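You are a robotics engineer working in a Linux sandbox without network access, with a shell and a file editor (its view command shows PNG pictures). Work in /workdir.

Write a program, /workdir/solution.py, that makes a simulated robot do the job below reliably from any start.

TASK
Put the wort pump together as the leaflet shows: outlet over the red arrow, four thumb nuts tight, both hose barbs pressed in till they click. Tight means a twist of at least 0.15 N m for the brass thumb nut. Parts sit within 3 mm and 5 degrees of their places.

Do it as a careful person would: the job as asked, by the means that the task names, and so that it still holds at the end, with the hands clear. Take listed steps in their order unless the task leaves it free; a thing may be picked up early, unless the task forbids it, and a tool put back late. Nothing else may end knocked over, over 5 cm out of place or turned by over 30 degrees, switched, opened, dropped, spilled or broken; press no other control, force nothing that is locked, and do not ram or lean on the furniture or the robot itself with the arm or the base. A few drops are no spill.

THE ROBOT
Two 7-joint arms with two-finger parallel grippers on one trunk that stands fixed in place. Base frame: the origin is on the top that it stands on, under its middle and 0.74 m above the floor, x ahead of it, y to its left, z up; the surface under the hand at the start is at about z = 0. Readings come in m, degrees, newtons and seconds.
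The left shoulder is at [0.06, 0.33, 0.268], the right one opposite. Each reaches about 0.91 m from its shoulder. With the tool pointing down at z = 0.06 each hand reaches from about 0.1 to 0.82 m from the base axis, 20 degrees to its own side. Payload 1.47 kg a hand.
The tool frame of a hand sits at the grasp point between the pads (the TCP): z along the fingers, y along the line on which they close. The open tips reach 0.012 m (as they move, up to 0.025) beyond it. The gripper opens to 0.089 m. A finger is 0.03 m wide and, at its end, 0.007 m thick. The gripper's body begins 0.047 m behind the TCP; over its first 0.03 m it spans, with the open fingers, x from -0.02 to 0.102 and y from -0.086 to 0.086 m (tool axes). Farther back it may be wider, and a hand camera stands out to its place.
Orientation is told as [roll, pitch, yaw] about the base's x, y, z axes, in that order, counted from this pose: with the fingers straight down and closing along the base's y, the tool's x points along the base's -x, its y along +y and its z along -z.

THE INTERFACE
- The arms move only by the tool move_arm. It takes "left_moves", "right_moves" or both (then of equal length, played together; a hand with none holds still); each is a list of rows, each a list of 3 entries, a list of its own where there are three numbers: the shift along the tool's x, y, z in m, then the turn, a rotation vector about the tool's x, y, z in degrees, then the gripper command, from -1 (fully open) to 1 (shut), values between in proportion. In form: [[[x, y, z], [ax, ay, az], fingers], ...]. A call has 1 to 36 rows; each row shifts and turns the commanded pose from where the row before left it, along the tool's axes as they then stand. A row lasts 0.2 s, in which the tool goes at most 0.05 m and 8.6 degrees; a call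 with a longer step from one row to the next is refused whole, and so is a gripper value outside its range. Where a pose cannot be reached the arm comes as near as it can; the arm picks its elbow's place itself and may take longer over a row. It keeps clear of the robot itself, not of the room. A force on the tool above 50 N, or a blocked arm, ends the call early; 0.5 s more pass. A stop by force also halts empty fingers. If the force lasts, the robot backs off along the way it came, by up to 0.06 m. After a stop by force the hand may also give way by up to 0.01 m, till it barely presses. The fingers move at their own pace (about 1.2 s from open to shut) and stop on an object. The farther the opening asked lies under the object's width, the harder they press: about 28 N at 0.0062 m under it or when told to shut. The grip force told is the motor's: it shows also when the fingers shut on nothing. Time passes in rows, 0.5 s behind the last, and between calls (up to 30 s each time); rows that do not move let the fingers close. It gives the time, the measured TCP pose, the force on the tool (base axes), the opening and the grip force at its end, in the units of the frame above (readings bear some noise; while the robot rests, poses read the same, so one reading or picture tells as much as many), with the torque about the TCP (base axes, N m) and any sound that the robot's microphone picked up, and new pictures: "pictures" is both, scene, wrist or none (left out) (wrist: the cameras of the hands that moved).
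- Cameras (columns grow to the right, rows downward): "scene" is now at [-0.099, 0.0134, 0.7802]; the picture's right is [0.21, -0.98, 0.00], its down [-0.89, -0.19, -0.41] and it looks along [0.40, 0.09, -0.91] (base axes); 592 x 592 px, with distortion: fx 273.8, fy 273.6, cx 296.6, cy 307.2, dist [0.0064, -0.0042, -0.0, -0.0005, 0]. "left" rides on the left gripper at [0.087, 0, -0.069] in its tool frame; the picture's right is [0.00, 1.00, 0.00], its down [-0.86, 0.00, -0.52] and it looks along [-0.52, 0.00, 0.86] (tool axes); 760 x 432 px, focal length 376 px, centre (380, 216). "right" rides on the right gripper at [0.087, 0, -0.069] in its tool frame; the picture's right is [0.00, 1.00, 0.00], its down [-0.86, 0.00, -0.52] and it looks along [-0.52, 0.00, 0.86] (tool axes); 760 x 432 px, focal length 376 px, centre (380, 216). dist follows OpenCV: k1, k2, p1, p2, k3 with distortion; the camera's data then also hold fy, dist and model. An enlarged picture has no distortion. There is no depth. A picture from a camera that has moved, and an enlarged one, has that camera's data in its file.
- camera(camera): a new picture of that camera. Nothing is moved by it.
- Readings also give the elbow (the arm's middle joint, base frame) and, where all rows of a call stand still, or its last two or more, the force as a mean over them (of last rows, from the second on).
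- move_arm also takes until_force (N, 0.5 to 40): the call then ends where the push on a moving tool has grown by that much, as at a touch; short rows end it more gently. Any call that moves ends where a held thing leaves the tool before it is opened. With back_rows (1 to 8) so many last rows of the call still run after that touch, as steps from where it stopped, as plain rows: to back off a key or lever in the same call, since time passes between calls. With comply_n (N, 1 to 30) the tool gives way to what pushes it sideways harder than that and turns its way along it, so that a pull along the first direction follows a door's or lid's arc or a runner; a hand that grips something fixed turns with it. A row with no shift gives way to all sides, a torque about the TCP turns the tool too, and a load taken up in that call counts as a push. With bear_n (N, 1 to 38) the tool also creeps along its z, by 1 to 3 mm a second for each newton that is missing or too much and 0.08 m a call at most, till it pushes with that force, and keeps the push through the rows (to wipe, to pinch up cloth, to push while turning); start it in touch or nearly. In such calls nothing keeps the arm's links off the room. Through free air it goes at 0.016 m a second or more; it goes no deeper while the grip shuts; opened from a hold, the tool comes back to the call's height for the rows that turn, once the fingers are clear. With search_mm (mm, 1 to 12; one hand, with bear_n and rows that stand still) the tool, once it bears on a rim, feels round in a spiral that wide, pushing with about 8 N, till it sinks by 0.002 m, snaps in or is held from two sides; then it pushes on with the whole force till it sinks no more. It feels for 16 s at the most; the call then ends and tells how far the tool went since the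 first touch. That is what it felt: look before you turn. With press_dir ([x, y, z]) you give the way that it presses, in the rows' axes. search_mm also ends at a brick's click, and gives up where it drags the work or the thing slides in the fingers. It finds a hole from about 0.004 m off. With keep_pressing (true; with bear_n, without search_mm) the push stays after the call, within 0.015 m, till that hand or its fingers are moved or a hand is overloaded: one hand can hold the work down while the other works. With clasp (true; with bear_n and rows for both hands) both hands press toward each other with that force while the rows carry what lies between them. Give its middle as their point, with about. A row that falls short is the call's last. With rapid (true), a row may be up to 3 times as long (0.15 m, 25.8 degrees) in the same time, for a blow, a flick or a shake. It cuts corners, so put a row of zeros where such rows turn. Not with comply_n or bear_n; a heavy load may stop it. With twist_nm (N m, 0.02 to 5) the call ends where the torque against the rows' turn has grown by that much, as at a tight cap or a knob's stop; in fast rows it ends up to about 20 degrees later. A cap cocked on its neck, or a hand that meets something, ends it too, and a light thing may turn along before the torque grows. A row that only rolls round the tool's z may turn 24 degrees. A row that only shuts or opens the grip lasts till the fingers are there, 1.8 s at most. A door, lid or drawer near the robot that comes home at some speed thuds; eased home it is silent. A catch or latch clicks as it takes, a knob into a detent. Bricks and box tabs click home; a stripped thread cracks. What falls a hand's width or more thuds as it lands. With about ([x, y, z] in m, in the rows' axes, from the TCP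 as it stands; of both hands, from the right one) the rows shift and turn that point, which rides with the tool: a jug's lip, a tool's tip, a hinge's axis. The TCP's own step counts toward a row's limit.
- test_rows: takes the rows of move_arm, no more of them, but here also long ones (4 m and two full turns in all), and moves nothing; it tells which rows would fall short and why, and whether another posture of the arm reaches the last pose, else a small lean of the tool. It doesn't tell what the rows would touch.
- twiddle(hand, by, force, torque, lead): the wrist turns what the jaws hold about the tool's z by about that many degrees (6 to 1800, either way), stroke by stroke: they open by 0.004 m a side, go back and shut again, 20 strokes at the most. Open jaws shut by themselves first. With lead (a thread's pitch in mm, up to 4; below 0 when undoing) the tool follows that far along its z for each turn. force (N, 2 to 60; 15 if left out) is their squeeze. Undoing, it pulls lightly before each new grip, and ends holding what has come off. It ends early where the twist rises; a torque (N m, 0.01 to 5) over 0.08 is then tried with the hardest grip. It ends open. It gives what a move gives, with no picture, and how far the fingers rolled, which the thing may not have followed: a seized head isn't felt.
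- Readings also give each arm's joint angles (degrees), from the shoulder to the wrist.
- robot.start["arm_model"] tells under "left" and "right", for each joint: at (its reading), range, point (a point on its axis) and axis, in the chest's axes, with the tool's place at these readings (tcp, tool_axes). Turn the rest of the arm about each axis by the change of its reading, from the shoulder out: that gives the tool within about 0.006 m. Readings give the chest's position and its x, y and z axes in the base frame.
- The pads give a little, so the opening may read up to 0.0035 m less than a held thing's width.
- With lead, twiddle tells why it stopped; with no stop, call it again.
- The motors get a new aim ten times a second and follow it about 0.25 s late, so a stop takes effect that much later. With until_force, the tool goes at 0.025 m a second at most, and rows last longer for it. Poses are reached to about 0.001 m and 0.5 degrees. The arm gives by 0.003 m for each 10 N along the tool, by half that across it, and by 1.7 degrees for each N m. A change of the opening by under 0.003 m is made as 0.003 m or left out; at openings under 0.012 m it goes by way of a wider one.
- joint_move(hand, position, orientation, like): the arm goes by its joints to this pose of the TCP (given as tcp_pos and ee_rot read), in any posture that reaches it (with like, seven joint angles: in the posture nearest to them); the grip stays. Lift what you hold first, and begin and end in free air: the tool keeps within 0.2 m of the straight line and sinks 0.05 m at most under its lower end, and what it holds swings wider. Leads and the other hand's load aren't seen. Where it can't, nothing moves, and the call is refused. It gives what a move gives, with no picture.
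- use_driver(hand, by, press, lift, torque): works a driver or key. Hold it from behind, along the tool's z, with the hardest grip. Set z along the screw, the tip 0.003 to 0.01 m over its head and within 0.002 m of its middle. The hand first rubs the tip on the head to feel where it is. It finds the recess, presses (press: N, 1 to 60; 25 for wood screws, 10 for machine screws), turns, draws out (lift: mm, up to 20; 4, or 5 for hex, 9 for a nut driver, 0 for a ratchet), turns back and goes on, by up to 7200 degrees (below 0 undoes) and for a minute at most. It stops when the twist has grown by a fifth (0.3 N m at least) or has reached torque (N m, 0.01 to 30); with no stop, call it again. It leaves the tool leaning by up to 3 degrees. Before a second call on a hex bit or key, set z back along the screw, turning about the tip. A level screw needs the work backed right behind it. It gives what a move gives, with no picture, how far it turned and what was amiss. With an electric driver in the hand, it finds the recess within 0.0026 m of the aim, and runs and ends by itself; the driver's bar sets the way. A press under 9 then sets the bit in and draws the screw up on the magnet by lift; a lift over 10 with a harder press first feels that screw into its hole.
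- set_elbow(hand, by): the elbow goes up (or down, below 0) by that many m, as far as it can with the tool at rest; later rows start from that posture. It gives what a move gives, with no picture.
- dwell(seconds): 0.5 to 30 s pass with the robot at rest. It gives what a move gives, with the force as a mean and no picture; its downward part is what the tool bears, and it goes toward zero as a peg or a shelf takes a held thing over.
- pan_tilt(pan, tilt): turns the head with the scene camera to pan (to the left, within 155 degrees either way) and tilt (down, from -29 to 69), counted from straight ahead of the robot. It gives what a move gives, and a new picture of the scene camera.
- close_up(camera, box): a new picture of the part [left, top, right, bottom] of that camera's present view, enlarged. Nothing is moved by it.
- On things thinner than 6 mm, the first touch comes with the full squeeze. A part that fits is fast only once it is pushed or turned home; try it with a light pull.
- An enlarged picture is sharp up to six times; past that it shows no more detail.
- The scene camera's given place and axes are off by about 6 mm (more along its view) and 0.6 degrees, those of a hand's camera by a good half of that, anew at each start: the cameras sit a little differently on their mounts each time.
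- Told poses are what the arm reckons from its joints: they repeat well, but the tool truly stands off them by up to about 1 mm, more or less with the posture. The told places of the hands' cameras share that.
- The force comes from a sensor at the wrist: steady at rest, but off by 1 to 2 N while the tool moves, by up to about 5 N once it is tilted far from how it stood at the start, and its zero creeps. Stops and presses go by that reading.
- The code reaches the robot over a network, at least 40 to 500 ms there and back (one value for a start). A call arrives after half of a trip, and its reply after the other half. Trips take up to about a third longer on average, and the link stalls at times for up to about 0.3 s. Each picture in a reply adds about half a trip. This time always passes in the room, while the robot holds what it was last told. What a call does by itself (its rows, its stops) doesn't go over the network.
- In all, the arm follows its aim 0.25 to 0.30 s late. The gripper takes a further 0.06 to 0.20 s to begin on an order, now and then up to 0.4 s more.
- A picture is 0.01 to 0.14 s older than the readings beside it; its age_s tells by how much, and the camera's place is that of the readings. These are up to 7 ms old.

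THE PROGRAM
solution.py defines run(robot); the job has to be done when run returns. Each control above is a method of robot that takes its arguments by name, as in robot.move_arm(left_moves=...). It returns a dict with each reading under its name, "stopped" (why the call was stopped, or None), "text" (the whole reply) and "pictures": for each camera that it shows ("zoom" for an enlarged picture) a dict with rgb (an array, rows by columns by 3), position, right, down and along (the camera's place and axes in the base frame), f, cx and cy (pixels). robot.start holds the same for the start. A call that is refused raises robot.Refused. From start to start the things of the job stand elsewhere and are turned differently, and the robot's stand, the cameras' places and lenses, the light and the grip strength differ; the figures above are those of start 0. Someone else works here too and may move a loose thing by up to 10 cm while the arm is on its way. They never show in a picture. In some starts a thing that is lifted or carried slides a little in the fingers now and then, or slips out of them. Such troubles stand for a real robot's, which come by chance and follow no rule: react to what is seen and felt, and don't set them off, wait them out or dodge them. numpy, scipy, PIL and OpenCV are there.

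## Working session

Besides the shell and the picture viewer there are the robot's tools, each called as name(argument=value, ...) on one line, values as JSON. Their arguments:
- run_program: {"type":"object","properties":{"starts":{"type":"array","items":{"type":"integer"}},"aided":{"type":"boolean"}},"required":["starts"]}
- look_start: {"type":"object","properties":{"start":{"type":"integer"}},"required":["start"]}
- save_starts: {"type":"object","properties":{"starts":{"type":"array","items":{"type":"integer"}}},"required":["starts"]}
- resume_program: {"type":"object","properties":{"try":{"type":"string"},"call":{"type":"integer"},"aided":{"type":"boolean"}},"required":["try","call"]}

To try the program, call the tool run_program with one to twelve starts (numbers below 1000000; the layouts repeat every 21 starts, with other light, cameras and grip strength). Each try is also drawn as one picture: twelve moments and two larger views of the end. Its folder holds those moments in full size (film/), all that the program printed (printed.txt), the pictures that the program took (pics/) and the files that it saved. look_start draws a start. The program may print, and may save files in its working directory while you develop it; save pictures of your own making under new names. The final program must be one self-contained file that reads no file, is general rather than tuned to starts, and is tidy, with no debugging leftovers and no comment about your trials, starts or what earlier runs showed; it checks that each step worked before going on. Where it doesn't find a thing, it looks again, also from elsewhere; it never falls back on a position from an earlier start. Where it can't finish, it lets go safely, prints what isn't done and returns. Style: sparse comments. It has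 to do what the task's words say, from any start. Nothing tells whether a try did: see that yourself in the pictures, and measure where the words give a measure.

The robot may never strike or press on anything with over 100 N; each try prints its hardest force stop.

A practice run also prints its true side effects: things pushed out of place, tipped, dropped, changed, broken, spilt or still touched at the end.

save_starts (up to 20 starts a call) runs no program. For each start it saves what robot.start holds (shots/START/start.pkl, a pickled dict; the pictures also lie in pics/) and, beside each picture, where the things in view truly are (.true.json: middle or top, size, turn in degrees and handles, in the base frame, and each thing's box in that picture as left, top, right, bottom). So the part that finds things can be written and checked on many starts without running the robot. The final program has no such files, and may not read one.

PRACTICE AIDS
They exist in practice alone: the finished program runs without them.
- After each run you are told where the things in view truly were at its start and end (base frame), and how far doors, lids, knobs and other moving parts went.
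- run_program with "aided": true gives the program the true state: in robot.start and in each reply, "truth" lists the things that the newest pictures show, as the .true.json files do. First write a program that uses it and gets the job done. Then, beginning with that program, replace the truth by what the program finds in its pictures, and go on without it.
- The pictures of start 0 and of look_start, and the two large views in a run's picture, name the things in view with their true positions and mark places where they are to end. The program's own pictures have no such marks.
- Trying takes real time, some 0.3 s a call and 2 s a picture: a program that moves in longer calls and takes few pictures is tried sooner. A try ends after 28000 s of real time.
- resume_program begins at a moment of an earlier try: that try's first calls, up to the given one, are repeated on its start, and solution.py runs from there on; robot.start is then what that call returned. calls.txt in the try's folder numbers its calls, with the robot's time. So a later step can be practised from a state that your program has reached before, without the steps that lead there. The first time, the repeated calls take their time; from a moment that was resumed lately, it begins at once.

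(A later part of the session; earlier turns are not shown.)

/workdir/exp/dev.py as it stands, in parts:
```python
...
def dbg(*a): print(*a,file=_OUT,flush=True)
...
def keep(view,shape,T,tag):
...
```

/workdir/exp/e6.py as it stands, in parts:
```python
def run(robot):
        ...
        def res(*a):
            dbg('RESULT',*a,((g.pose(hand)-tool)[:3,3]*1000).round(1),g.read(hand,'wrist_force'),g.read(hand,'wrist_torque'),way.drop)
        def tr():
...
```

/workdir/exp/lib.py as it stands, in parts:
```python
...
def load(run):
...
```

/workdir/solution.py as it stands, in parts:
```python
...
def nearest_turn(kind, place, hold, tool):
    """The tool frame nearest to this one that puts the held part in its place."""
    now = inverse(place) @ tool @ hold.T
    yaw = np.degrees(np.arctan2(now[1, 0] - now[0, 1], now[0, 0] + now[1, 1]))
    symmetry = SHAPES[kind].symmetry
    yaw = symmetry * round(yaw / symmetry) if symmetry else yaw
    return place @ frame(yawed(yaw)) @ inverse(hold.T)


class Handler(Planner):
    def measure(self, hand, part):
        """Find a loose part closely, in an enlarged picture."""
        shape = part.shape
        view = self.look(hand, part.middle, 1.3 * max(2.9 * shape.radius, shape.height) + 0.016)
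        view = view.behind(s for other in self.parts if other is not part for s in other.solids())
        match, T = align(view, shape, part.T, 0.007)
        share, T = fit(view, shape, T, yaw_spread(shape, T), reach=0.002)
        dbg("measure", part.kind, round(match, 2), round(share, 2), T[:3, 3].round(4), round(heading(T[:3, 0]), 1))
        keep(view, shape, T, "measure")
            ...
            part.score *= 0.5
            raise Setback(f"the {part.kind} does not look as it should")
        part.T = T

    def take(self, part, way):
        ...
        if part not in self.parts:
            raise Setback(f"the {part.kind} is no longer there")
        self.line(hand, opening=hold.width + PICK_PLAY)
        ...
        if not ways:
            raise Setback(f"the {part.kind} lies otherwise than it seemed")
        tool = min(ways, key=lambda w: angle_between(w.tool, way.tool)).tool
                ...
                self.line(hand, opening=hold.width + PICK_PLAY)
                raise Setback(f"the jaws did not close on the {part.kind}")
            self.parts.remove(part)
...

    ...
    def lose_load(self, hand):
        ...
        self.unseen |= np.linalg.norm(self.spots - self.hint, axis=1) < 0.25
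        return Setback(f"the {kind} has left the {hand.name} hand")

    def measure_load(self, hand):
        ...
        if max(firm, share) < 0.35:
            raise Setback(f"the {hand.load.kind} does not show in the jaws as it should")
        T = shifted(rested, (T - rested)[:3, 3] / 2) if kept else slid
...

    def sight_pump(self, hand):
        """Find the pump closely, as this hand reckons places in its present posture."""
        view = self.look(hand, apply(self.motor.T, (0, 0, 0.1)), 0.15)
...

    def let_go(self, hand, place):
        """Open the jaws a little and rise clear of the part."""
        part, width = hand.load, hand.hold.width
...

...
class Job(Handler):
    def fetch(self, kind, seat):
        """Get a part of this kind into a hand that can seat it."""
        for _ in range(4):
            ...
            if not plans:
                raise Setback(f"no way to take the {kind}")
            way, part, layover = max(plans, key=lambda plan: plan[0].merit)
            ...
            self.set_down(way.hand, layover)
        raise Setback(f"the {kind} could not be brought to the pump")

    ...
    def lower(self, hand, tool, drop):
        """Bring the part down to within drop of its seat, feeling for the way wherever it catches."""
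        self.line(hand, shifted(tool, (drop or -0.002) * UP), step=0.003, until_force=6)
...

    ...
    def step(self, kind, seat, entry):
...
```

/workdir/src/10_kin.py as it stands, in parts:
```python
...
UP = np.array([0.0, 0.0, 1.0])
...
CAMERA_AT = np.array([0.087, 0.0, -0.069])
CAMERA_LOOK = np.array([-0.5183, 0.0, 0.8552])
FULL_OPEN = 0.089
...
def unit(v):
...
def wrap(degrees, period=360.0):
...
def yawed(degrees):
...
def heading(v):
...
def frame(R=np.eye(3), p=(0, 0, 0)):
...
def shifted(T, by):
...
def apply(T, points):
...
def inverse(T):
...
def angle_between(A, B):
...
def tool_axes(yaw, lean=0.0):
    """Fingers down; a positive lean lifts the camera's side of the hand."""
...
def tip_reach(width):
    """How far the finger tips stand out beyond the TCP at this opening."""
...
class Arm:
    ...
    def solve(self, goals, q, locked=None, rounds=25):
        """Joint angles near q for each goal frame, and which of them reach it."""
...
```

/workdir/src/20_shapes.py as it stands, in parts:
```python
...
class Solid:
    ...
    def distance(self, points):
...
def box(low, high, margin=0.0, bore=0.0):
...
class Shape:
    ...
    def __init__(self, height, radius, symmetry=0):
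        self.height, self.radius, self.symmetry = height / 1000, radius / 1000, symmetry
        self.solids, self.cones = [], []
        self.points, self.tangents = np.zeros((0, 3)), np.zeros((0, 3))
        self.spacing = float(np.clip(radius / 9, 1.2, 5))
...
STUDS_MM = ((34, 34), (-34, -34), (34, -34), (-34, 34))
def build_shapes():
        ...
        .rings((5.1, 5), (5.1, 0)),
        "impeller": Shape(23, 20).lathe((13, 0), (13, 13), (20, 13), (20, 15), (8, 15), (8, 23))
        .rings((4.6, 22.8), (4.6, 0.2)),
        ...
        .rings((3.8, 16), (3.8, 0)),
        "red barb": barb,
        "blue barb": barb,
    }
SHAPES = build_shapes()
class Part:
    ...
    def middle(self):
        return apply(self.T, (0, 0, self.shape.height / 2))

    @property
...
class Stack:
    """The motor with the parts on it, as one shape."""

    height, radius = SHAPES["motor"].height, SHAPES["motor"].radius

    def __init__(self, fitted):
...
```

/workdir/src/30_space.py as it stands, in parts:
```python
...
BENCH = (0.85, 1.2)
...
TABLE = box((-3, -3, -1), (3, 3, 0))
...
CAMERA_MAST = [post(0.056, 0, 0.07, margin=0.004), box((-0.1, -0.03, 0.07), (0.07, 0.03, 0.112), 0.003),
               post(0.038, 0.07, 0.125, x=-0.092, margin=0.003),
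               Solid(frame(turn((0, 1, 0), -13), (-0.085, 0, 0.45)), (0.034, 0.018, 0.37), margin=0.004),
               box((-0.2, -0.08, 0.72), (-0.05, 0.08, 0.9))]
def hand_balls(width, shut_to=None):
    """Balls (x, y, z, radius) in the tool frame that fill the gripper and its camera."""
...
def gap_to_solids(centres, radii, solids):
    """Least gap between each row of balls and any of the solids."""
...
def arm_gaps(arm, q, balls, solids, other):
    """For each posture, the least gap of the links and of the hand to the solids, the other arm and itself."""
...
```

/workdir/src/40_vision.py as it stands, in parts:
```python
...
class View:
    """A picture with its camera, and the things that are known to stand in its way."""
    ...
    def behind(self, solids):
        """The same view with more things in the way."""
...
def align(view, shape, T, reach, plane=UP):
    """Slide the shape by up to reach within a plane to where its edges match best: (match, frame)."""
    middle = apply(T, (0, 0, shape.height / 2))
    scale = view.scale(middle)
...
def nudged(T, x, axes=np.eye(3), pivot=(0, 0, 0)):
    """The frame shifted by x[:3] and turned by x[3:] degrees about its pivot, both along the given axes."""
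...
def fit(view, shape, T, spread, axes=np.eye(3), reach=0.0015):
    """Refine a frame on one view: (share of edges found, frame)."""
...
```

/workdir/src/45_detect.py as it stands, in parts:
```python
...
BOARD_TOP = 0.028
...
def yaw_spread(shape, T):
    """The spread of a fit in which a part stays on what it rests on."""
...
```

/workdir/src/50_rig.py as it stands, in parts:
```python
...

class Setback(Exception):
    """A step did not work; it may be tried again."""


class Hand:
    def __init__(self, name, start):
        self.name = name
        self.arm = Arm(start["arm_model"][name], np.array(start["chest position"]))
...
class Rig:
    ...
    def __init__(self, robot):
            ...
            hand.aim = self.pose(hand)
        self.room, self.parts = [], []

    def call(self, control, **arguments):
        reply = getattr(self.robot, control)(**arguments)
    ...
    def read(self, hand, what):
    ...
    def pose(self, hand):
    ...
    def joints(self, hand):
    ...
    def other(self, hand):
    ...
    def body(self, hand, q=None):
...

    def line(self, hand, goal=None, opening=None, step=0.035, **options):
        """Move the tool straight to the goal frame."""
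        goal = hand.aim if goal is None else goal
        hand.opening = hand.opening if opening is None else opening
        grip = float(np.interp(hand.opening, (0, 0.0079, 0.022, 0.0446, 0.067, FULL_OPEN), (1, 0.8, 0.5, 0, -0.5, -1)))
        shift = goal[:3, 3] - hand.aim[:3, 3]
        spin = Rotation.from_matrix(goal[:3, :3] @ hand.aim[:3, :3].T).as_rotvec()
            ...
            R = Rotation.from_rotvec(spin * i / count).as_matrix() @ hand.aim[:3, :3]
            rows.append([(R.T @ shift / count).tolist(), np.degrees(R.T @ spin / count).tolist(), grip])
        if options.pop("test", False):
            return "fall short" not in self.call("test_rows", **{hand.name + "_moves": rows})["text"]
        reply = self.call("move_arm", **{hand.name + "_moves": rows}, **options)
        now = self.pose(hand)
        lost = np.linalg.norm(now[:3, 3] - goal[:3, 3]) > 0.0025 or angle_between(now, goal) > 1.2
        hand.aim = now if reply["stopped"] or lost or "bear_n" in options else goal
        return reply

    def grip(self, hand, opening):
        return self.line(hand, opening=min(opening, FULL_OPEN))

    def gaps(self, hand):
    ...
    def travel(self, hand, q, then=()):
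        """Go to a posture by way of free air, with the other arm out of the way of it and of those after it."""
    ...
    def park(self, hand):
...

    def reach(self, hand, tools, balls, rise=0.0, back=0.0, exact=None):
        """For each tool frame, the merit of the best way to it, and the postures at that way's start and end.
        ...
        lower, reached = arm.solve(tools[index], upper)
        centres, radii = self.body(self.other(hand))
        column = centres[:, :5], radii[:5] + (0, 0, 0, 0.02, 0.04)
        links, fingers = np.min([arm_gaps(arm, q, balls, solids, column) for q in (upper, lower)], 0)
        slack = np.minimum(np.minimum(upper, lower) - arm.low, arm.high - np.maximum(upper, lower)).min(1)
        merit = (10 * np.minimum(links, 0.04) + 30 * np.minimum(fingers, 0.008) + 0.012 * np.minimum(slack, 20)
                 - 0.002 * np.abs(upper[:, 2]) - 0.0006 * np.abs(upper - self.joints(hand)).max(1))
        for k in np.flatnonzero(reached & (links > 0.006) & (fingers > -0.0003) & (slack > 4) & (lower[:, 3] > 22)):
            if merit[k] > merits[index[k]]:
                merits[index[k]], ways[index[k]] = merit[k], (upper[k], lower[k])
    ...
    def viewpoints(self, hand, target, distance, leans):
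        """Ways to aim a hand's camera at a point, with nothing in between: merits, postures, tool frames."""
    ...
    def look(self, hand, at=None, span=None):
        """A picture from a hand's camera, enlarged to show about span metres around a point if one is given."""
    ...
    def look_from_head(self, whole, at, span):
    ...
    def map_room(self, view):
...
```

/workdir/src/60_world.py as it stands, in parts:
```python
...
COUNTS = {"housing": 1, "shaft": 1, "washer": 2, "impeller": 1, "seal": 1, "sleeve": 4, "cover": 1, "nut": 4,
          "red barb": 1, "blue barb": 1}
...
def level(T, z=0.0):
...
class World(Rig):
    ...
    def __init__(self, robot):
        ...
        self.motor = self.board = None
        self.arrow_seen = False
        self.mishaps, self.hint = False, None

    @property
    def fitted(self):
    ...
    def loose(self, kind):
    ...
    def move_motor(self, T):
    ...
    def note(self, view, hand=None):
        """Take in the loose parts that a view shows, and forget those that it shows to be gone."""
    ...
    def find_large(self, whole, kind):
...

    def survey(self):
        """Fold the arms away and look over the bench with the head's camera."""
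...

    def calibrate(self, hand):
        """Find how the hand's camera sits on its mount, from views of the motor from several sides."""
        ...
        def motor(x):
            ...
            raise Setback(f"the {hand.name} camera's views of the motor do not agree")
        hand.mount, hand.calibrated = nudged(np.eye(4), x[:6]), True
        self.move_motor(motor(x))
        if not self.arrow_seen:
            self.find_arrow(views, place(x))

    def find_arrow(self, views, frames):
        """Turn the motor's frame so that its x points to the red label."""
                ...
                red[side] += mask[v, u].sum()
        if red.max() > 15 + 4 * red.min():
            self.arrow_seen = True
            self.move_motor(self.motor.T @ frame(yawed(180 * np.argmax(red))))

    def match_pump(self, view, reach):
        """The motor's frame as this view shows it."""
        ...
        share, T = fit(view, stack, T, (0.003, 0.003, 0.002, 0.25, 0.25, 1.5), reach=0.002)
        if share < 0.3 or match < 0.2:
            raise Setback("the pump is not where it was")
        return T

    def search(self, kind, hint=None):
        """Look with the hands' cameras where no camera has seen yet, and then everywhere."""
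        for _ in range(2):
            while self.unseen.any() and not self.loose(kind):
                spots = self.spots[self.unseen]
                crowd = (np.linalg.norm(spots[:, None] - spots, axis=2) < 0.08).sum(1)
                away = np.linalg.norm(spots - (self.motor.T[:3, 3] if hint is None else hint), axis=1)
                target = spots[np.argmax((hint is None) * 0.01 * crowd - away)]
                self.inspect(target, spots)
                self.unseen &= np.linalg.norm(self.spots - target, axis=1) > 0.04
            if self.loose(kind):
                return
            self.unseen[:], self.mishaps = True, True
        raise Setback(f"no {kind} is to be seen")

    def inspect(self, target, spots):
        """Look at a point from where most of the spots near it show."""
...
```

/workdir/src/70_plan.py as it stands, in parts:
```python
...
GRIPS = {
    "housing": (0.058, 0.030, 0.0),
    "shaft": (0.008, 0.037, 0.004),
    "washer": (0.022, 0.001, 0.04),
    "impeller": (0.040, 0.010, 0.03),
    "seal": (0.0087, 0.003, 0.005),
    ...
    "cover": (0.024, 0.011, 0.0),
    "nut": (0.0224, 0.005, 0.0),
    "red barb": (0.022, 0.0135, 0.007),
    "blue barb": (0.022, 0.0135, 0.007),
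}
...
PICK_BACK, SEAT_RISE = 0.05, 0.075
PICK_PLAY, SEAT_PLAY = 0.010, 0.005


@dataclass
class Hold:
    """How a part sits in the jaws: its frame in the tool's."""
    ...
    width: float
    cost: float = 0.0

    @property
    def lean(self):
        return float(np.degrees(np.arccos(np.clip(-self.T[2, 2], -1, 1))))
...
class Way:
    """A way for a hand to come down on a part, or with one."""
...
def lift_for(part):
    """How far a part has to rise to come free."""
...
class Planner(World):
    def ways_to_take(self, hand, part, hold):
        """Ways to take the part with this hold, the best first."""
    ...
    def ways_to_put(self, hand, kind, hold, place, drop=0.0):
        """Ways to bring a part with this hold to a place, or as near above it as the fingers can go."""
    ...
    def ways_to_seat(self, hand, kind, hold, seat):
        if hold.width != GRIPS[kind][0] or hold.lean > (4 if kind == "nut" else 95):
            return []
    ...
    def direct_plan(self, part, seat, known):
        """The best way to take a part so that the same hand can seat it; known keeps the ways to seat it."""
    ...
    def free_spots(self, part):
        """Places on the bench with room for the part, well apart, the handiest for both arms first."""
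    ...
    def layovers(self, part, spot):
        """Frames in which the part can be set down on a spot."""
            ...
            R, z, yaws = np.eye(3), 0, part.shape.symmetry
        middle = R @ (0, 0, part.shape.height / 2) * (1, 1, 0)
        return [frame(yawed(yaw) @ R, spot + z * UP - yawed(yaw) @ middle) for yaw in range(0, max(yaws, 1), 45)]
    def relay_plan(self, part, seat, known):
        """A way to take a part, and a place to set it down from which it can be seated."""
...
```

```bash
cd /workdir && cp -r src /tmp/src_bak1 && python - <<'E'
import re
def sub(f,a,b,n=1):
    s=open(f).read(); assert s.count(a)>=1,(f,a); open(f,'w').write(s.replace(a,b,n))
f='src/50_rig.py'
sub(f,'''        self.room, self.parts = [], []
''','''        self.room, self.parts = [], []
        self.variety, self.random = 0.0, np.random.default_rng(0)
''')
sub(f,'''    def line(self, hand, goal=None, opening=None, step=0.035, **options):
        """Move the tool straight to the goal frame."""
        goal = hand.aim if goal is None else goal
        hand.opening = hand.opening if opening is None else opening
        grip = float(np.interp(hand.opening, (0, 0.0079, 0.022, 0.0446, 0.067, FULL_OPEN), (1, 0.8, 0.5, 0, -0.5, -1)))
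''','''    def play(self, hand, rows, goal, **options):
        """Run rows that lead to the goal frame."""
        reply = self.call("move_arm", **{hand.name + "_moves": rows}, **options)
        now = self.pose(hand)
        lost = np.linalg.norm(now[:3, 3] - goal[:3, 3]) > 0.0025 or angle_between(now, goal) > 1.2
        hand.aim = now if reply["stopped"] or lost or "bear_n" in options else goal
        return reply

    def line(self, hand, goal=None, opening=None, step=0.035, **options):
        """Move the tool straight to the goal frame."""
        goal = hand.aim if goal is None else goal
        hand.opening = hand.opening if opening is None else min(opening, FULL_OPEN)
''')
sub(f,'''np.degrees(R.T @ spin / count).tolist(), grip])
        if options.pop("test", False):
            return "fall short" not in self.call("test_rows", **{hand.name + "_moves": rows})["text"]
        reply = self.call("move_arm", **{hand.name + "_moves": rows}, **options)
        now = self.pose(hand)
        lost = np.linalg.norm(now[:3, 3] - goal[:3, 3]) > 0.0025 or angle_between(now, goal) > 1.2
        hand.aim = now if reply["stopped"] or lost or "bear_n" in options else goal
        return reply

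    def grip(self, hand, opening):
        return self.line(hand, opening=min(opening, FULL_OPEN))
''','''np.degrees(R.T @ spin / count).tolist(), grip_for(hand.opening)])
        return self.play(hand, rows, goal, **options)

    def glide(self, hand, goal, step):
        """A move in which nothing should be touched."""
        reply = self.line(hand, goal, step=step, until_force=7)
        if reply["stopped"] or np.linalg.norm(self.pose(hand)[:3, 3] - goal[:3, 3]) > 0.004:
            raise Setback(f"the {hand.name} hand did not get where it should: {reply['stopped']}")

    def rise(self, hand):
        self.line(hand, shifted(hand.aim, 0.04 * UP), step=0.01)
        self.line(hand, shifted(hand.aim, 0.03 * UP))
''')
sub(f,'''class Setback(Exception):
    """A step did not work; it may be tried again."""
''','''class Setback(Exception):
    """A step did not work; it may be tried again."""


def grip_for(opening):
    return float(np.interp(opening, (0, 0.0079, 0.022, 0.0446, 0.067, FULL_OPEN), (1, 0.8, 0.5, 0, -0.5, -1)))
''')
sub(f,'''        centres, radii = self.body(self.other(hand))
        column = centres[:, :5], radii[:5] + (0, 0, 0, 0.02, 0.04)
        links, fingers = np.min([arm_gaps(arm, q, balls, solids, column) for q in (upper, lower)], 0)
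        slack = np.minimum(np.minimum(upper, lower) - arm.low, arm.high - np.maximum(upper, lower)).min(1)
        merit = (10 * np.minimum(links, 0.04) + 30 * np.minimum(fingers, 0.008) + 0.012 * np.minimum(slack, 20)
                 - 0.002 * np.abs(upper[:, 2]) - 0.0006 * np.abs(upper - self.joints(hand)).max(1))
        for k in np.flatnonzero(reached & (links > 0.006) & (fingers > -0.0003) & (slack > 4) & (lower[:, 3] > 22)):
''','''        links, fingers, slack = np.min([self.leeway(hand, q, balls, solids) for q in (upper, lower)], 0)
        merit = (10 * np.minimum(links, 0.04) + 30 * np.minimum(fingers, 0.008) + 0.012 * np.minimum(slack, 20)
                 - 0.002 * np.abs(upper[:, 2]) - 0.0006 * np.abs(upper - self.joints(hand)).max(1)
                 + self.variety * self.random.uniform(-1, 1, len(upper)))
        for k in np.flatnonzero(reached & (links > 0.006) & (fingers > -0.0003) & (slack > 4)):
''')
sub(f,'''    def reach(self, hand, tools,''','''    def leeway(self, hand, q, balls, solids):
        """For each posture the room around the links, that around the hand, and the degrees left to the joints."""
        centres, radii = self.body(self.other(hand))
        column = centres[:, :5], radii[:5] + (0, 0, 0, 0.02, 0.04)
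        slack = np.c_[q - hand.arm.low, hand.arm.high - q, q[:, 3] - 18].min(1)
        return (*arm_gaps(hand.arm, q, balls, solids, column), slack)

    def reach(self, hand, tools,''')

f='src/60_world.py'
sub(f,'''        self.arrow_seen = False
        self.mishaps, self.hint = False, None
''','''        self.arrow_seen = False
        self.mishaps, self.stale, self.hint = False, False, None
        self.doubt = 0.03
''')
s=open(f).read()
a=s.index('    def survey(self):'); b=s.index('    def calibrate(self, hand):')
s=s[:a]+'''    def overview(self, swivel=0):
        """Fold the arms away and take a picture of the bench with the head's camera."""
        for hand in self.hands:
            self.park(hand)
        pan = heading(apply(self.bench, (-0.45, 0, 0)) - self.robot.start["pictures"]["scene"]["position"])
        return View(self.call("pan_tilt", pan=pan + swivel, tilt=60)["pictures"]["scene"])

    def scan(self, whole):
        for x in (-0.22, -0.62):
            for y in (0.36, 0, -0.36):
                self.note(self.look_from_head(whole, apply(self.bench, (x, y, 0)), 0.5))

    def survey(self):
        self.map_room(View(self.robot.start["pictures"]["scene"]))
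        self.room.append(box((-1, -1, 0), (1, 1, 0.15)))
        for swivel in (0, 15, -15):
            whole = self.overview(swivel)
            self.motor = self.motor or self.find_large(whole, "motor")
            self.board = self.board or self.find_large(whole, "board")
            if self.motor and self.board:
                break
        else:
            raise Setback("the motor or the parts board is not to be seen")
        self.map_room(whole)
        self.motor.seat = np.eye(4)
        self.parts = [self.motor, self.board]
        grid = np.mgrid[-BENCH[0] + 0.02:-0.02:0.025, -BENCH[1] / 2 + 0.02:BENCH[1] / 2:0.025, 0.012:1]
        spots = apply(self.bench, grid.reshape(3, -1).T)
        room = gap_to_solids(spots[:, None], np.zeros(1), self.room + CAMERA_MAST + self.motor.solids())
        self.spots = spots[(room > 0.005) & np.all([np.linalg.norm(spots - h.arm.base, axis=1) > 0.07
                                                    for h in self.hands], 0)]
        self.spots[self.board.solids()[0].distance(self.spots) < 0, 2] += BOARD_TOP
        self.unseen = np.ones(len(self.spots), bool)
        self.scan(whole)

    def resurvey(self):
        """Look over the bench again, since something is not where it was."""
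        whole = self.overview(self.random.uniform(-8, 8))
        view, stack = self.look_from_head(whole, self.motor.middle, 0.42), Stack(self.fitted)
        match, T = max((align(view, stack, level(self.motor.T) @ frame(yawed(yaw)), 0.13)
                        for yaw in range(-42, 43, 6)), key=lambda trial: trial[0])
        T = fit(view, stack, T, yaw_spread(self.motor.shape, T), reach=0.004)[1]
        dbg("resurvey", round(match, 2), (T - self.motor.T)[:3, 3].round(3), round(angle_between(T, self.motor.T), 1))
        if match > 0.25 and (np.linalg.norm((T - self.motor.T)[:3, 3]) > 0.015 or angle_between(T, self.motor.T) > 4):
            self.move_motor(T)
        board = self.find_large(whole, "board")
        if board and np.linalg.norm(board.middle - self.board.middle) > 0.012:
            self.parts = [p for p in self.parts if self.board.solids()[0].distance(p.middle * (1, 1, 0)) > 0]
            self.board = board
            self.parts.append(board)
        self.scan(whole)
        self.stale, self.doubt = False, 0.03

'''+s[b:]
open(f,'w').write(s)
sub(f,'''        if not self.arrow_seen:
            self.find_arrow(views, place(x))
''','''        if not self.arrow_seen:
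            self.find_arrow(views, place(x))
        hand.calibrated = True
''')
sub(f,'''        hand.mount, hand.calibrated = nudged(np.eye(4), x[:6]), True
''','''        hand.mount = nudged(np.eye(4), x[:6])
''')
sub(f,'''        if red.max() > 15 + 4 * red.min():
            self.arrow_seen = True
            self.move_motor(self.motor.T @ frame(yawed(180 * np.argmax(red))))
''','''        if red.max() < 15 + 4 * red.min():
            raise Setback("the red arrow is not to be seen")
        self.arrow_seen = True
        self.move_motor(self.motor.T @ frame(yawed(180 * np.argmax(red))))
''')
sub(f,'''        if share < 0.3 or match < 0.2:
            raise Setback("the pump is not where it was")
''','''        dbg("pump", round(match, 2), round(share, 2), ((T - self.motor.T)[:3, 3] * 1000).round(1), round(angle_between(T, self.motor.T), 2))
        keep(view, stack, T, "pump")
        if share < 0.3 or match < 0.2:
            self.stale = True
            raise Setback("the pump is not where it was")
''')
sub(f,'''    def search(self, kind, hint=None):
        """Look with the hands' cameras where no camera has seen yet, and then everywhere."""
        for _ in range(2):
            while self.unseen.any() and not self.loose(kind):
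                spots = self.spots[self.unseen]
                crowd = (np.linalg.norm(spots[:, None] - spots, axis=2) < 0.08).sum(1)
                away = np.linalg.norm(spots - (self.motor.T[:3, 3] if hint is None else hint), axis=1)
                target = spots[np.argmax((hint is None) * 0.01 * crowd - away)]
                self.inspect(target, spots)
                self.unseen &= np.linalg.norm(self.spots - target, axis=1) > 0.04
            if self.loose(kind):
                return
            self.unseen[:], self.mishaps = True, True
        raise Setback(f"no {kind} is to be seen")
''','''    def search(self, kind):
        """Look with the hands' cameras where no camera has seen yet; the next search looks everywhere."""
        while self.unseen.any() and not self.loose(kind):
            spots = self.spots[self.unseen]
            crowd = (np.linalg.norm(spots[:, None] - spots, axis=2) < 0.08).sum(1)
            away = np.linalg.norm(spots - (self.motor.T[:3, 3] if self.hint is None else self.hint), axis=1)
            target = spots[np.argmax((self.hint is None) * 0.005 * crowd - away)]
            dbg("inspect", kind, target.round(2), self.unseen.sum())
            self.unseen &= np.linalg.norm(self.spots - target, axis=1) > 0.04
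            self.inspect(target, spots)
        if not self.loose(kind):
            self.unseen[:], self.mishaps = True, True
            raise Setback(f"no {kind} is to be seen")
''')

f='src/70_plan.py'
sub(f,'''    "washer": (0.022, 0.001, 0.04),''','''    "washer": (0.022, 0.001, 0.037),''')
sub(f,'''    "nut": (0.0224, 0.005, 0.0),''','''    "nut": (0.0224, 0.005, 0.001),''')
sub(f,'''    "red barb": (0.022, 0.0135, 0.007),
    "blue barb": (0.022, 0.0135, 0.007),''','''    "red barb": (0.022, 0.0135, 0.005),
    "blue barb": (0.022, 0.0135, 0.005),''')
sub(f,'''        if hold.width != GRIPS[kind][0] or hold.lean > (4 if kind == "nut" else 95):''','''        if hold.width != GRIPS[kind][0] or hold.lean > 95:''')
sub(f,'''PICK_PLAY, SEAT_PLAY = 0.010, 0.005
''','''PICK_PLAY, SEAT_PLAY = 0.010, 0.005
NUT_OPEN, NUT_TIPS = 0.031, 0.127
''')
s=open(f).read()
s+='''
    def ways_from_above(self, hand, point, balls):
        """Ways to bring the upright tool down to a point."""
        tools = [frame(tool_axes(yaw), point) for yaw in range(0, 360, 15)]
        merits, postures = self.reach(hand, tools, balls, SEAT_RISE)
        return [Way(hand, None, tools[k], postures[k], merits[k] - 0.3 * (not hand.calibrated))
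                for k in np.flatnonzero(np.isfinite(merits))]

    def screwing_plan(self, nut):
        """The way to a nut from which the hand can roll farthest, with the postures of that roll, 12 degrees apart."""
        balls = hand_balls(NUT_OPEN, GRIPS["nut"][0])
        balls[:3, 3] += 0.008
        point = apply(self.motor.T, (*nut.seat[:2, 3], NUT_TIPS + tip_reach(GRIPS["nut"][0])))
        options, solids = [], self.solids() + [TABLE]
        for hand in self.hands:
            ways = self.ways_from_above(hand, point, balls)
            sweep, free = [np.array([way.postures[1] for way in ways])], []
            for roll in range(12, 265, 12) if ways else ():
                q, reached = hand.arm.solve(np.array([way.tool for way in ways]) @ frame(yawed(roll)), sweep[-1])
                links, fingers, slack = self.leeway(hand, q, balls, solids)
                sweep.append(q)
                free.append(reached & (links > 0.015) & (fingers > 0) & (slack > 10))
            for k, way in enumerate(ways):
                steps = np.cumprod(np.array(free)[:, k]).sum() // 2 * 2
                way.postures = np.vstack([way.postures[0], np.array(sweep)[:steps + 1, k]])
                options += [(way.merit + 0.06 * steps, way, 12 * steps)] * int(steps >= 4)
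        if not options:
            raise Setback("no room to turn the nut")
        return max(options, key=lambda option: option[0])[1:]

    def pressing_plan(self, barb):
        point = apply(barb.T, (0, 0, barb.shape.height + 0.005 + tip_reach(0)))
        ways = [way for hand in self.hands for way in self.ways_from_above(hand, point, hand_balls(0))]
        if not ways:
            raise Setback(f"no way to press on the {barb.kind}")
        return max(ways, key=lambda way: way.merit)
'''
open(f,'w').write(s)
E
cat > src/80_handle.py <<'E'


# ---------------------------------------------------------------- taking and placing

def nearest_turn(kind, place, hold, tool):
    """The tool frame nearest to this one that puts the held part in its place."""
    now = inverse(place) @ tool @ hold.T
    yaw = np.degrees(np.arctan2(now[1, 0] - now[0, 1], now[0, 0] + now[1, 1]))
    symmetry = SHAPES[kind].symmetry
    yaw = symmetry * round(yaw / symmetry) if symmetry else yaw
    return place @ frame(yawed(yaw)) @ inverse(hold.T)


def likeliest_shift(shift, ray, radius):
    """One picture tells depth poorly: put a seen shift, along its line of sight, where it is likeliest."""
    depth = shift @ ray
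    across = shift - depth * ray
    slid = np.linalg.norm(across) > 0.0013
    weights = np.array([1, 1, 0.04 if slid else 1]) / 0.0007 ** 2
    trust = (radius / 2e-5) ** 2
    depth = (trust * depth - weights @ (across * ray)) / (trust + weights @ ray ** 2)
    return (across + depth * ray) * (1 if slid else 0.6)


class Handler(Planner):
    def measure(self, hand, part):
        """Find a loose part closely, in an enlarged picture."""
        shape = part.shape
        view = self.look(hand, part.middle, 1.3 * max(2.9 * shape.radius, shape.height) + 0.016)
        view = view.behind(s for other in self.parts if other is not part for s in other.solids())
        match, T = align(view, shape, part.T, 0.007)
        share, T = fit(view, shape, T, yaw_spread(shape, T), reach=0.002)
        dbg("measure", part.kind, round(match, 2), round(share, 2), T[:3, 3].round(4), round(heading(T[:3, 0]), 1))
        keep(view, shape, T, "measure")
        if share < 0.35:
            part.score *= 0.5
            raise Setback(f"the {part.kind} does not look as it should")
        part.T = T

    def take(self, part, way):
        hand, hold = way.hand, way.hold
        self.travel(hand, way.postures[0], way.postures[1:])
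        self.note(self.look(hand), hand)
        if part not in self.parts or np.linalg.norm(part.middle - apply(way.tool @ hold.T, middle_of(part))) > 0.03:
            self.stale, self.hint = True, part.middle
            self.unseen |= np.linalg.norm(self.spots - part.middle, axis=1) < 0.15
            raise Setback(f"the {part.kind} is no longer there")
        self.line(hand, opening=hold.width + PICK_PLAY)
        self.measure(hand, part)
        ways = [w for w in self.ways_to_take(hand, part, hold) if angle_between(w.tool, way.tool) < 20]
        if not ways:
            raise Setback(f"the {part.kind} lies otherwise than it seemed")
        tool = min(ways, key=lambda w: angle_between(w.tool, way.tool)).tool
        above = shifted(tool, lift_for(part) * UP)
        self.line(hand, above @ frame(p=(0, 0, -0.6 * PICK_BACK)))
        try:
            self.glide(hand, above, 0.005)
            self.glide(hand, tool, 0.004)
            self.line(hand, opening=0)
            if not self.holds(hand, hold.width):
                self.line(hand, opening=hold.width + PICK_PLAY)
                raise Setback(f"the jaws did not close on the {part.kind}")
            self.parts.remove(part)
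            offset = (inverse(self.pose(hand)) @ tool)[:3, 3] * (1, 0, 1)
            hand.load, hand.hold = part, Hold(shifted(hold.T, offset), hold.width)
        finally:
            self.line(hand, above, step=0.008)
            self.line(hand, above @ frame(p=(0, 0, -PICK_BACK)), step=0.02)
        self.check_load(hand)

    def holds(self, hand, width):
        return width - 0.0048 < self.width(hand) < width + 0.002

    def check_load(self, hand):
        """Make sure that the hand still holds its part; if not, the part has to be looked for."""
        if self.holds(hand, hand.hold.width):
            return
        kind, hand.load, hand.hold = hand.load.kind, None, None
        self.mishaps, self.stale, self.hint = True, True, self.pose(hand)[:3, 3] * (1, 1, 0)
        self.unseen |= np.linalg.norm(self.spots - self.hint, axis=1) < 0.25
        raise Setback(f"the {kind} has left the {hand.name} hand")

    def measure_load(self, hand):
        """Find how the part sits in the jaws, and tell whether it has moved there."""
        shape, tool, middle = hand.load.shape, self.pose(hand), middle_of(hand.load)
        T, axes = tool @ hand.hold.T, tool[:3, :3]
        view = self.look(hand, apply(T, middle), 1.25 * max(2.9 * shape.radius, shape.height) + 0.014)
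        starts = [align(view, shape, nudged(T, np.array([0, 0, 0, 0, tilt, 0]), axes, middle), 0.009, tool[:3, 0])
                  for tilt in (0, 5, -5, 10, -10, 16, -16, 23, -23)]
        spin = 1.5 * bool(shape.symmetry)
        level_share, straight = fit(view, shape, starts[0][1], (0.002, 0.0005, 0.002, 0, 0, spin), axes, 0.002)
        share, tilted = fit(view, shape, max(starts, key=lambda start: start[0])[1],
                            (0.002, 0.0005, 0.002, 0.4, 2.5, spin), axes, 0.002)
        seen = straight if level_share > 0.8 * share else tilted
        shift = apply(seen, middle) - apply(T, middle)
        likeliest = likeliest_shift(shift, unit(apply(seen, middle) - view.eye), shape.radius)
        dbg("in hand", hand.load.kind, round(level_share, 2), round(share, 2), "shift", (axes.T @ shift * 1000).round(1), (axes.T @ likeliest * 1000).round(1), "turn", *[(axes.T @ Rotation.from_matrix(X[:3, :3] @ T[:3, :3].T).as_rotvec(degrees=True)).round(1) for X in (seen, tilted)])
        keep(view, shape, seen, "load")
        if max(level_share, share) < 0.3:
            hand.hold.failures += 1
            raise Setback(f"the {hand.load.kind} does not show in the jaws as it should")
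        hand.hold.T = inverse(tool) @ shifted(seen, likeliest - shift)
        return np.linalg.norm(likeliest) > 0.002 or angle_between(seen, T) > 3

    def pump_in_view(self, hand):
        towards = apply(inverse(self.pose(hand)) @ self.motor.T, (0, 0, 0.11)) - CAMERA_AT
        return unit(towards) @ CAMERA_LOOK > np.cos(np.radians(24))

    def sight_pump(self, hand):
        """Find the pump closely, as this hand reckons places in its present posture."""
        view = self.look(hand, apply(self.motor.T, (0, 0, 0.1)), 0.15)
        if hand.load:
            view = view.behind(Part(hand.load.kind, self.pose(hand) @ hand.hold.T).solids(0.002))
        self.move_motor(self.match_pump(view, self.doubt))
        self.doubt = 0.012

    def let_go(self, hand, place):
        """Open the jaws a little and rise clear of the part."""
        part, width = hand.load, hand.hold.width
        part.T, part.score, hand.load, hand.hold = place, 1.0, None, None
        self.line(hand, opening=width + SEAT_PLAY)
        self.rise(hand)
        return part

    def set_down(self, hand, places):
        """Put the held part on the first of these places that the hand can get to."""
        for place in places:
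            for way in self.ways_to_put(hand, hand.load.kind, hand.hold, place, 0.008)[:1]:
                self.travel(hand, way.postures[0], way.postures[1:])
                self.check_load(hand)
                self.line(hand, shifted(way.tool, 0.025 * UP))
                self.line(hand, shifted(way.tool, -0.0005 * UP), step=0.0025, until_force=4)
                return self.parts.append(self.let_go(hand, place))
        raise Setback(f"no way to set the {hand.load.kind} down")

    def put_aside(self, hand):
        self.set_down(hand, [T for spot in self.free_spots(hand.load) for T in self.layovers(hand.load, spot)])
E
cat > src/90_job.py <<'E'


# ---------------------------------------------------------------- the job

@dataclass
class Step:
    """A part, its seat on the motor, and the heights above that where it meets its guide and where it comes to rest."""
    kind: str
    seat_mm: tuple
    entry: float
    proud: float = 0.0
    part: Part = None
    delivered: bool = False
    turned: float = 0.0

    @property
    def rest(self):
        return frame(p=np.array(self.seat_mm) / 1000 + self.proud * UP)


def leaflet_steps():
    return [Step("housing", (0, 0, 66), 0.043), Step("shaft", (0, 0, 69), 0.012), Step("washer", (0, 0, 78), 0.039),
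            Step("impeller", (0, 0, 83), 0.034), Step("washer", (0, 0, 106), 0.011), Step("seal", (0, 0, 106), 0.006),
            *(Step("sleeve", (x, y, 94), 0.037) for x, y in STUDS_MM), Step("cover", (0, 0, 112), 0.019),
            *(Step("nut", (x, y, 120), 0.011, 0.006) for x, y in STUDS_MM),
            Step("blue barb", (0, 0, 128), 0.012, 0.0015), Step("red barb", (62, 0, 104), 0.012, 0.0015)]


TRIES = 8
NUT_PITCH, NUT_TWIST = 0.001, 0.22
BARB_PUSHES = (24, 33)


class Job(Handler):
    def __init__(self, robot):
        super().__init__(robot)
        self.steps = leaflet_steps()

    def persist(self, action, *arguments):
        """Try an action till it works, choosing the arms' ways more freely each time."""
        for tried in range(1, TRIES + 1):
            self.variety = 0.05 * (tried - 1)
            try:
                if self.stale and self.parts:
                    self.resurvey()
                return action(*arguments)
            except Exception as why:
                dbg("SETBACK", why, "" if isinstance(why, Setback) else _tb.format_exc())
                if tried == TRIES:
                    raise
                print(f"Trying again: {why}.")

    def prepare(self):
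        self.persist(self.survey)
        hands = sorted(self.hands, key=lambda hand: abs(np.linalg.norm(hand.arm.base - self.motor.T[:3, 3]) - 0.42))
        self.persist(self.calibrate, hands[0])

    def do(self, step):
        self.persist(self.mount, step)
        if step.proud:
            self.persist(self.tighten if step.kind == "nut" else self.press_home, step)

    # ---- bringing a part to its seat

    def mount(self, step):
        if not step.delivered:
            hand = self.fetch(step.kind, step.rest)
            self.insert(hand, step)
            self.let_go(hand, self.motor.T @ step.rest)
            step.delivered = hand
        self.confirm(step.delivered, step)

    def fetch(self, kind, seat):
        """Get a part of this kind into a hand that can seat it."""
        for hand in [hand for hand in self.hands if hand.load]:
            self.check_load(hand)
            if hand.hold.failures < 2 and self.ways_to_seat(hand, kind, hand.hold, seat):
                return hand
            self.put_aside(hand)
        for _ in range(4):
            self.search(kind)
            self.hint, known = None, {}
            parts = self.loose(kind)[:COUNTS[kind] - sum(part.kind == kind for part in self.fitted)]
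            parts = [part for part in parts if part.T[2, 3] > 0.06] or parts
            plans = [(way, part, None) for part in parts for way in [self.direct_plan(part, seat, known)] if way]
            for part in parts:
                plan = None if plans else self.relay_plan(part, seat, known)
                plans += [(plan[0], part, plan[1])] if plan else []
            if not plans:
                self.inspect(parts[0].middle, parts[0].middle[None])
                raise Setback(f"no way to take the {kind}")
            way, part, layover = max(plans, key=lambda plan: plan[0].merit)
            dbg("plan", kind, part.middle.round(3), way.hand.name, "lean", round(way.hold.lean), "merit", round(way.merit, 2), layover is not None)
            if not way.hand.calibrated:
                self.calibrate(way.hand)
                continue
            self.take(part, way)
            if layover is None:
                return way.hand
            self.set_down(way.hand, [layover])
        raise Setback(f"the {kind} could not be brought to the pump")

    def hover(self, hand, step):
        """Bring the held part over its seat, and measure how it is held."""
        for _ in range(3):
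            ways = self.ways_to_seat(hand, step.kind, hand.hold, step.rest)
            if not ways:
                break
            self.travel(hand, ways[0].postures[0], ways[0].postures[1:])
            self.check_load(hand)
            if not self.measure_load(hand):
                return ways[0]
        hand.hold.failures += 1
        raise Setback(f"no way to seat the {step.kind} as it is held")

    def insert(self, hand, step):
        way, entry = self.hover(hand, step), step.entry - step.proud
        high = hand.aim
        try:
            if not self.pump_in_view(hand):
                self.glide(hand, shifted(way.tool, (entry + 0.012 - way.drop) * UP), 0.005)
            if self.pump_in_view(hand):
                self.sight_pump(hand)
            place = self.motor.T @ step.rest
            if step.kind in ("washer", "impeller"):
                place = self.over_shaft(hand, place)
            tool = nearest_turn(step.kind, place, hand.hold, self.pose(hand))
            self.glide(hand, shifted(tool, (entry + 0.004) * UP), 0.005)
            self.lower(hand, tool, way.drop)
        except Setback:
            hand.hold.failures += not self.stale
            self.withdraw(hand, high[2, 3])
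            raise

    def over_shaft(self, hand, place):
        """The place, moved to lie right under the tip of the shaft."""
        shaft = next(part for part in self.fitted if part.kind == "shaft")
        view = self.look(hand, apply(shaft.T, (0, 0, 0.04)), 0.04)
        view = view.behind(s for part in self.fitted if part is not shaft for s in part.solids())
        view = view.behind(Part(hand.load.kind, self.pose(hand) @ hand.hold.T).solids(0.001))
        match, T = align(view, shaft.shape, shaft.T, 0.003)
        share, T = fit(view, shaft.shape, T, (0.002, 0.002, 0, 0, 0, 0), reach=0.0008)
        dbg("shaft", round(match, 2), round(share, 2), ((T - shaft.T)[:3, 3] * 1000).round(2))
        keep(view, shaft.shape, T, "shaft")
        return shifted(place, (T - shaft.T)[:3, 3] * (share > 0.4))

    def lower(self, hand, tool, drop):
        """Bring the part down to within drop of its seat, feeling for the way wherever it catches."""
        caught = self.line(hand, shifted(tool, (drop or -0.002) * UP), step=0.003, until_force=6)["stopped"]
        for searches in range(5):
            self.check_load(hand)
            left = self.pose(hand)[2, 3] - tool[2, 3] - drop
            dbg("lowered", hand.load.kind, ((self.pose(hand) - tool)[:3, 3] * 1000).round(1), "drop", drop, bool(caught))
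            if left < (0.0012 if caught and drop and not searches else 0.0026):
                return
            if searches < 4:
                self.line(hand, bear_n=6 if "barb" in hand.load.kind else 9, search_mm=3, press_dir=(-tool[2, :3]).tolist())
        raise Setback(f"the {hand.load.kind} does not go down to its seat")

    def withdraw(self, hand, height):
        """Lift the part off the pump again; where it sticks, leave it there to be taken anew."""
        goal = shifted(hand.aim, (height - hand.aim[2, 3]) * UP)
        if self.line(hand, goal, step=0.005, until_force=12)["stopped"] and hand.load:
            self.check_load(hand)
            self.parts.append(self.let_go(hand, self.pose(hand) @ hand.hold.T))

    def confirm(self, hand, step):
        """Make sure by a picture that the part is on its seat."""
        part = Part(step.kind, self.motor.T @ step.rest)
        part.seat = step.rest
        self.parts.append(part)
        step.part = part
        for tried in range(2):
            if tried or not self.pump_in_view(hand):
                merits, postures, _ = self.viewpoints(hand, part.middle, 0.17, (10,))
                self.travel(hand, postures[np.argmax(merits)])
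            view = self.look(hand, apply(self.motor.T, (0, 0, 0.11)), 0.14)
            self.move_motor(self.match_pump(view, self.doubt))
            view = view.behind(s for other in self.parts if other is not part for s in other.solids())
            heights = np.arange(0, step.entry + 0.004, 0.002)
            matches = [align(view, part.shape, shifted(part.T, z * UP), 0.001)[0] for z in heights]
            dbg("confirm", step.kind, np.round(matches, 2).tolist())
            keep(view, part.shape, part.T, "confirm")
            if matches[0] > 0.3 and np.argmax(matches) < 2:
                return

    # ---- fastening

    def approach(self, way, opening):
        """Go above the way's end, and give that end as the hand reckons it from there."""
        hand, before = way.hand, self.motor.T
        self.line(hand, opening=opening)
        self.travel(hand, way.postures[0], way.postures[1:])
        self.sight_pump(hand)
        return frame(way.tool[:3, :3], apply(self.motor.T @ inverse(before), way.tool[:3, 3]))

    def seated(self, step):
        step.proud = 0.0
        step.part.seat = step.rest
        self.move_motor(self.motor.T)

    def tighten(self, step):
        way, span = self.screwing_plan(step.part)
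        hand = way.hand
        dbg("screw", hand.name, span, round(way.merit, 2), way.postures[1].round(), way.postures[-1].round())
        if not hand.calibrated:
            self.calibrate(hand)
        tool = self.approach(way, NUT_OPEN)
        try:
            self.line(hand, shifted(tool, 0.025 * UP))
            self.glide(hand, tool, 0.004)
            self.screw(hand, step, span)
        finally:
            self.line(hand, opening=NUT_OPEN)
            self.rise(hand)
        self.seated(step)

    def screw(self, hand, step, span):
        """Turn the nut stroke by stroke, fast till it is nearly down, then slowly till the twist is there."""
        home, thread = hand.aim, 360 * step.proud / NUT_PITCH
        still, rolled, snug = [0, 0, 0], 0, False
        self.line(hand, opening=0)
        while step.turned < thread + 800:
            if not self.holds(hand, GRIPS["nut"][0]):
                raise Setback("the jaws did not close on the nut")
            fast = step.turned < thread - 130 and not snug
            pace = 24 if fast else 8
            by = min(span - rolled, 24 * np.ceil((thread - 130 - step.turned) / 24) if fast else span)
            lead = 1.3 * NUT_PITCH / 360
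            goal = hand.aim @ frame(yawed(by), (0, 0, lead * by))
            reply = self.play(hand, [[[0, 0, lead * pace], [0, 0, pace], 1]] * int(by // pace), goal,
                              twist_nm=0.1 if fast else NUT_TWIST)
            now = wrap(heading((inverse(home) @ hand.aim)[:3, 0]) - span / 2) + span / 2
            step.turned, rolled = step.turned + now - rolled, now
            dbg("stroke", round(step.turned), fast, self.read(hand, "wrist_force"), self.read(hand, "wrist_torque"), reply["stopped"])
            if SHORT: return
            twisted = "twist" in (reply["stopped"] or "") or "torque" in (reply["stopped"] or "")
            if twisted and not fast:
                if step.turned < thread - 500:
                    raise Setback("the nut sticks before it is down")
                return
            snug = twisted
            if reply["stopped"] or rolled > span - 8:
                back, rows = (inverse(hand.aim) @ home)[:3, 3], int(max(rolled, 0) // 23.9) + 1
                opened = grip_for(NUT_OPEN)
                moves = [[(yawed(rolled * i / rows) @ back / rows).tolist(), [0, 0, -rolled / rows], opened]
                         for i in range(rows)]
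                self.play(hand, [[still, still, opened], *moves, [still, still, 1]], home)
                rolled = 0
        raise Setback("the nut turns without getting tight")

    def press_home(self, step):
        way = self.pressing_plan(step.part)
        hand = way.hand
        if not hand.calibrated:
            self.calibrate(hand)
        tool = self.approach(way, 0)
        try:
            self.line(hand, shifted(tool, 0.012 * UP))
            if not self.line(hand, shifted(tool, -0.012 * UP), step=0.003, until_force=4)["stopped"]:
                raise Setback(f"the {step.kind} is not there to be pressed")
            for force in BARB_PUSHES:
                text = self.play(hand, [[[0, 0, 0], [0, 0, 0], 1]] * 6, hand.aim, bear_n=force)["text"]
                dbg("press", force, ((self.pose(hand) - tool)[:3, 3] * 1000).round(1), "snap" in text)
                if "snap" in text or "click" in text:
                    return self.seated(step)
        finally:
            self.rise(hand)
            self.line(hand, opening=NUT_OPEN)
        raise Setback(f"the {step.kind} did not click")

    def stand_down(self):
        for hand in self.hands:
            if hand.load:
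                self.put_aside(hand)
            self.park(hand)
E
python - <<'E'
def sub(f,a,b,n=1):
    s=open(f).read(); assert s.count(a)>=1,(f,a); open(f,'w').write(s.replace(a,b,n))
sub('/workdir/src/70_plan.py','''    cost: float = 0.0

''','''    cost: float = 0.0
    failures: int = 0

''')
f='/workdir/src/20_shapes.py'
sub(f,'''        self.solids, self.cones = [], []
''','''        self.middle = UP * self.height / 2
        self.solids, self.cones = [], []
''')
sub(f,'''        return apply(self.T, (0, 0, self.shape.height / 2))
''','''        return apply(self.T, self.shape.middle)
''')
sub(f,'''    height, radius = SHAPES["motor"].height, SHAPES["motor"].radius
''','''    middle, radius = SHAPES["motor"].middle, SHAPES["motor"].radius
''')
import re,glob
for f in glob.glob('/workdir/src/*.py'):
    s=open(f).read()
    s=s.replace('(0, 0, shape.height / 2)','shape.middle').replace('middle_of(part)','part.shape.middle').replace('middle_of(hand.load)','hand.load.shape.middle').replace('(0, 0, part.shape.height / 2)','part.shape.middle')
    open(f,'w').write(s)
E
grep -n "middle" src/40_vision.py src/45_detect.py src/50_rig.py src/70_plan.py | head -30
```

```text
src/40_vision.py:65:        before, middle, after, t = slope[:, :-2], slope[:, 1:-1], slope[:, 2:], t[2:-2]
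src/40_vision.py:66:        peaks = (middle >= before) & (middle >= after)
src/40_vision.py:67:        best = np.arange(len(pixels)), np.argmax(peaks * np.sqrt(middle) * np.exp(-(t / radius) ** 2), 1)
src/40_vision.py:68:        a, b, c = before[best], middle[best], after[best]
src/40_vision.py:86:    middle = apply(T, shape.middle)
src/40_vision.py:87:    scale = view.scale(middle)
src/40_vision.py:99:    ray = view.T[:3, :3] @ [*(view.project(middle) + step * np.array([u - r, v - r]) - view.centre) / view.f, 1]
src/40_vision.py:100:    moved = view.eye + ray * ((middle - view.eye) @ plane) / (ray @ plane)
src/40_vision.py:101:    return float(total.real[v, u] / len(cells) * np.sqrt(shown)), shifted(T, moved - middle)
src/40_vision.py:146:    pivot = shape.middle
src/40_vision.py:184:    """The bench's frame: origin in the middle of its edge at the wall, x toward the wall."""
src/40_vision.py:203:    """The leaflet's frame: origin in the middle of its foot, z up along its face, x into it."""
src/45_detect.py:84:        middle = R @ shape.middle
src/45_detect.py:85:        at = view.hit(pixel, z + (0.01 if kind == "motor" else middle[2])) * (1, 1, 0) + UP * (z + middle[2])
src/45_detect.py:87:            T = frame(yawed(yaw) @ R, at - yawed(yaw) @ middle)
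src/45_detect.py:95:        around = grown(inside, 0.25 * shape.radius * view.scale(part.middle) + 2) & ~grown(inside, 1)
src/45_detect.py:115:    """The middles of the patches in a mask that could be a part of this radius."""
src/50_rig.py:73:            middle = apply(hand.hold.T, shape.middle)
src/50_rig.py:74:            balls = np.vstack([balls, [*middle, np.hypot(1.6 * shape.radius, shape.height / 2)]])
src/50_rig.py:241:        middle = np.clip(size / 2 + hand.focal * np.array([x, y]) / z, half, size - half)
src/50_rig.py:242:        crop = [int(round(v)) for v in (*(middle - half), *(middle + half))]
src/50_rig.py:248:        middle = np.clip(whole.project(at), half, whole.size - half)
src/50_rig.py:249:        crop = [int(round(v)) for v in (*(middle - half), *(middle + half))]
src/70_plan.py:167:        middle = R @ part.shape.middle * (1, 1, 0)
src/70_plan.py:168:        return [frame(yawed(yaw) @ R, spot + z * UP - yawed(yaw) @ middle) for yaw in range(0, max(yaws, 1), 45)]
```

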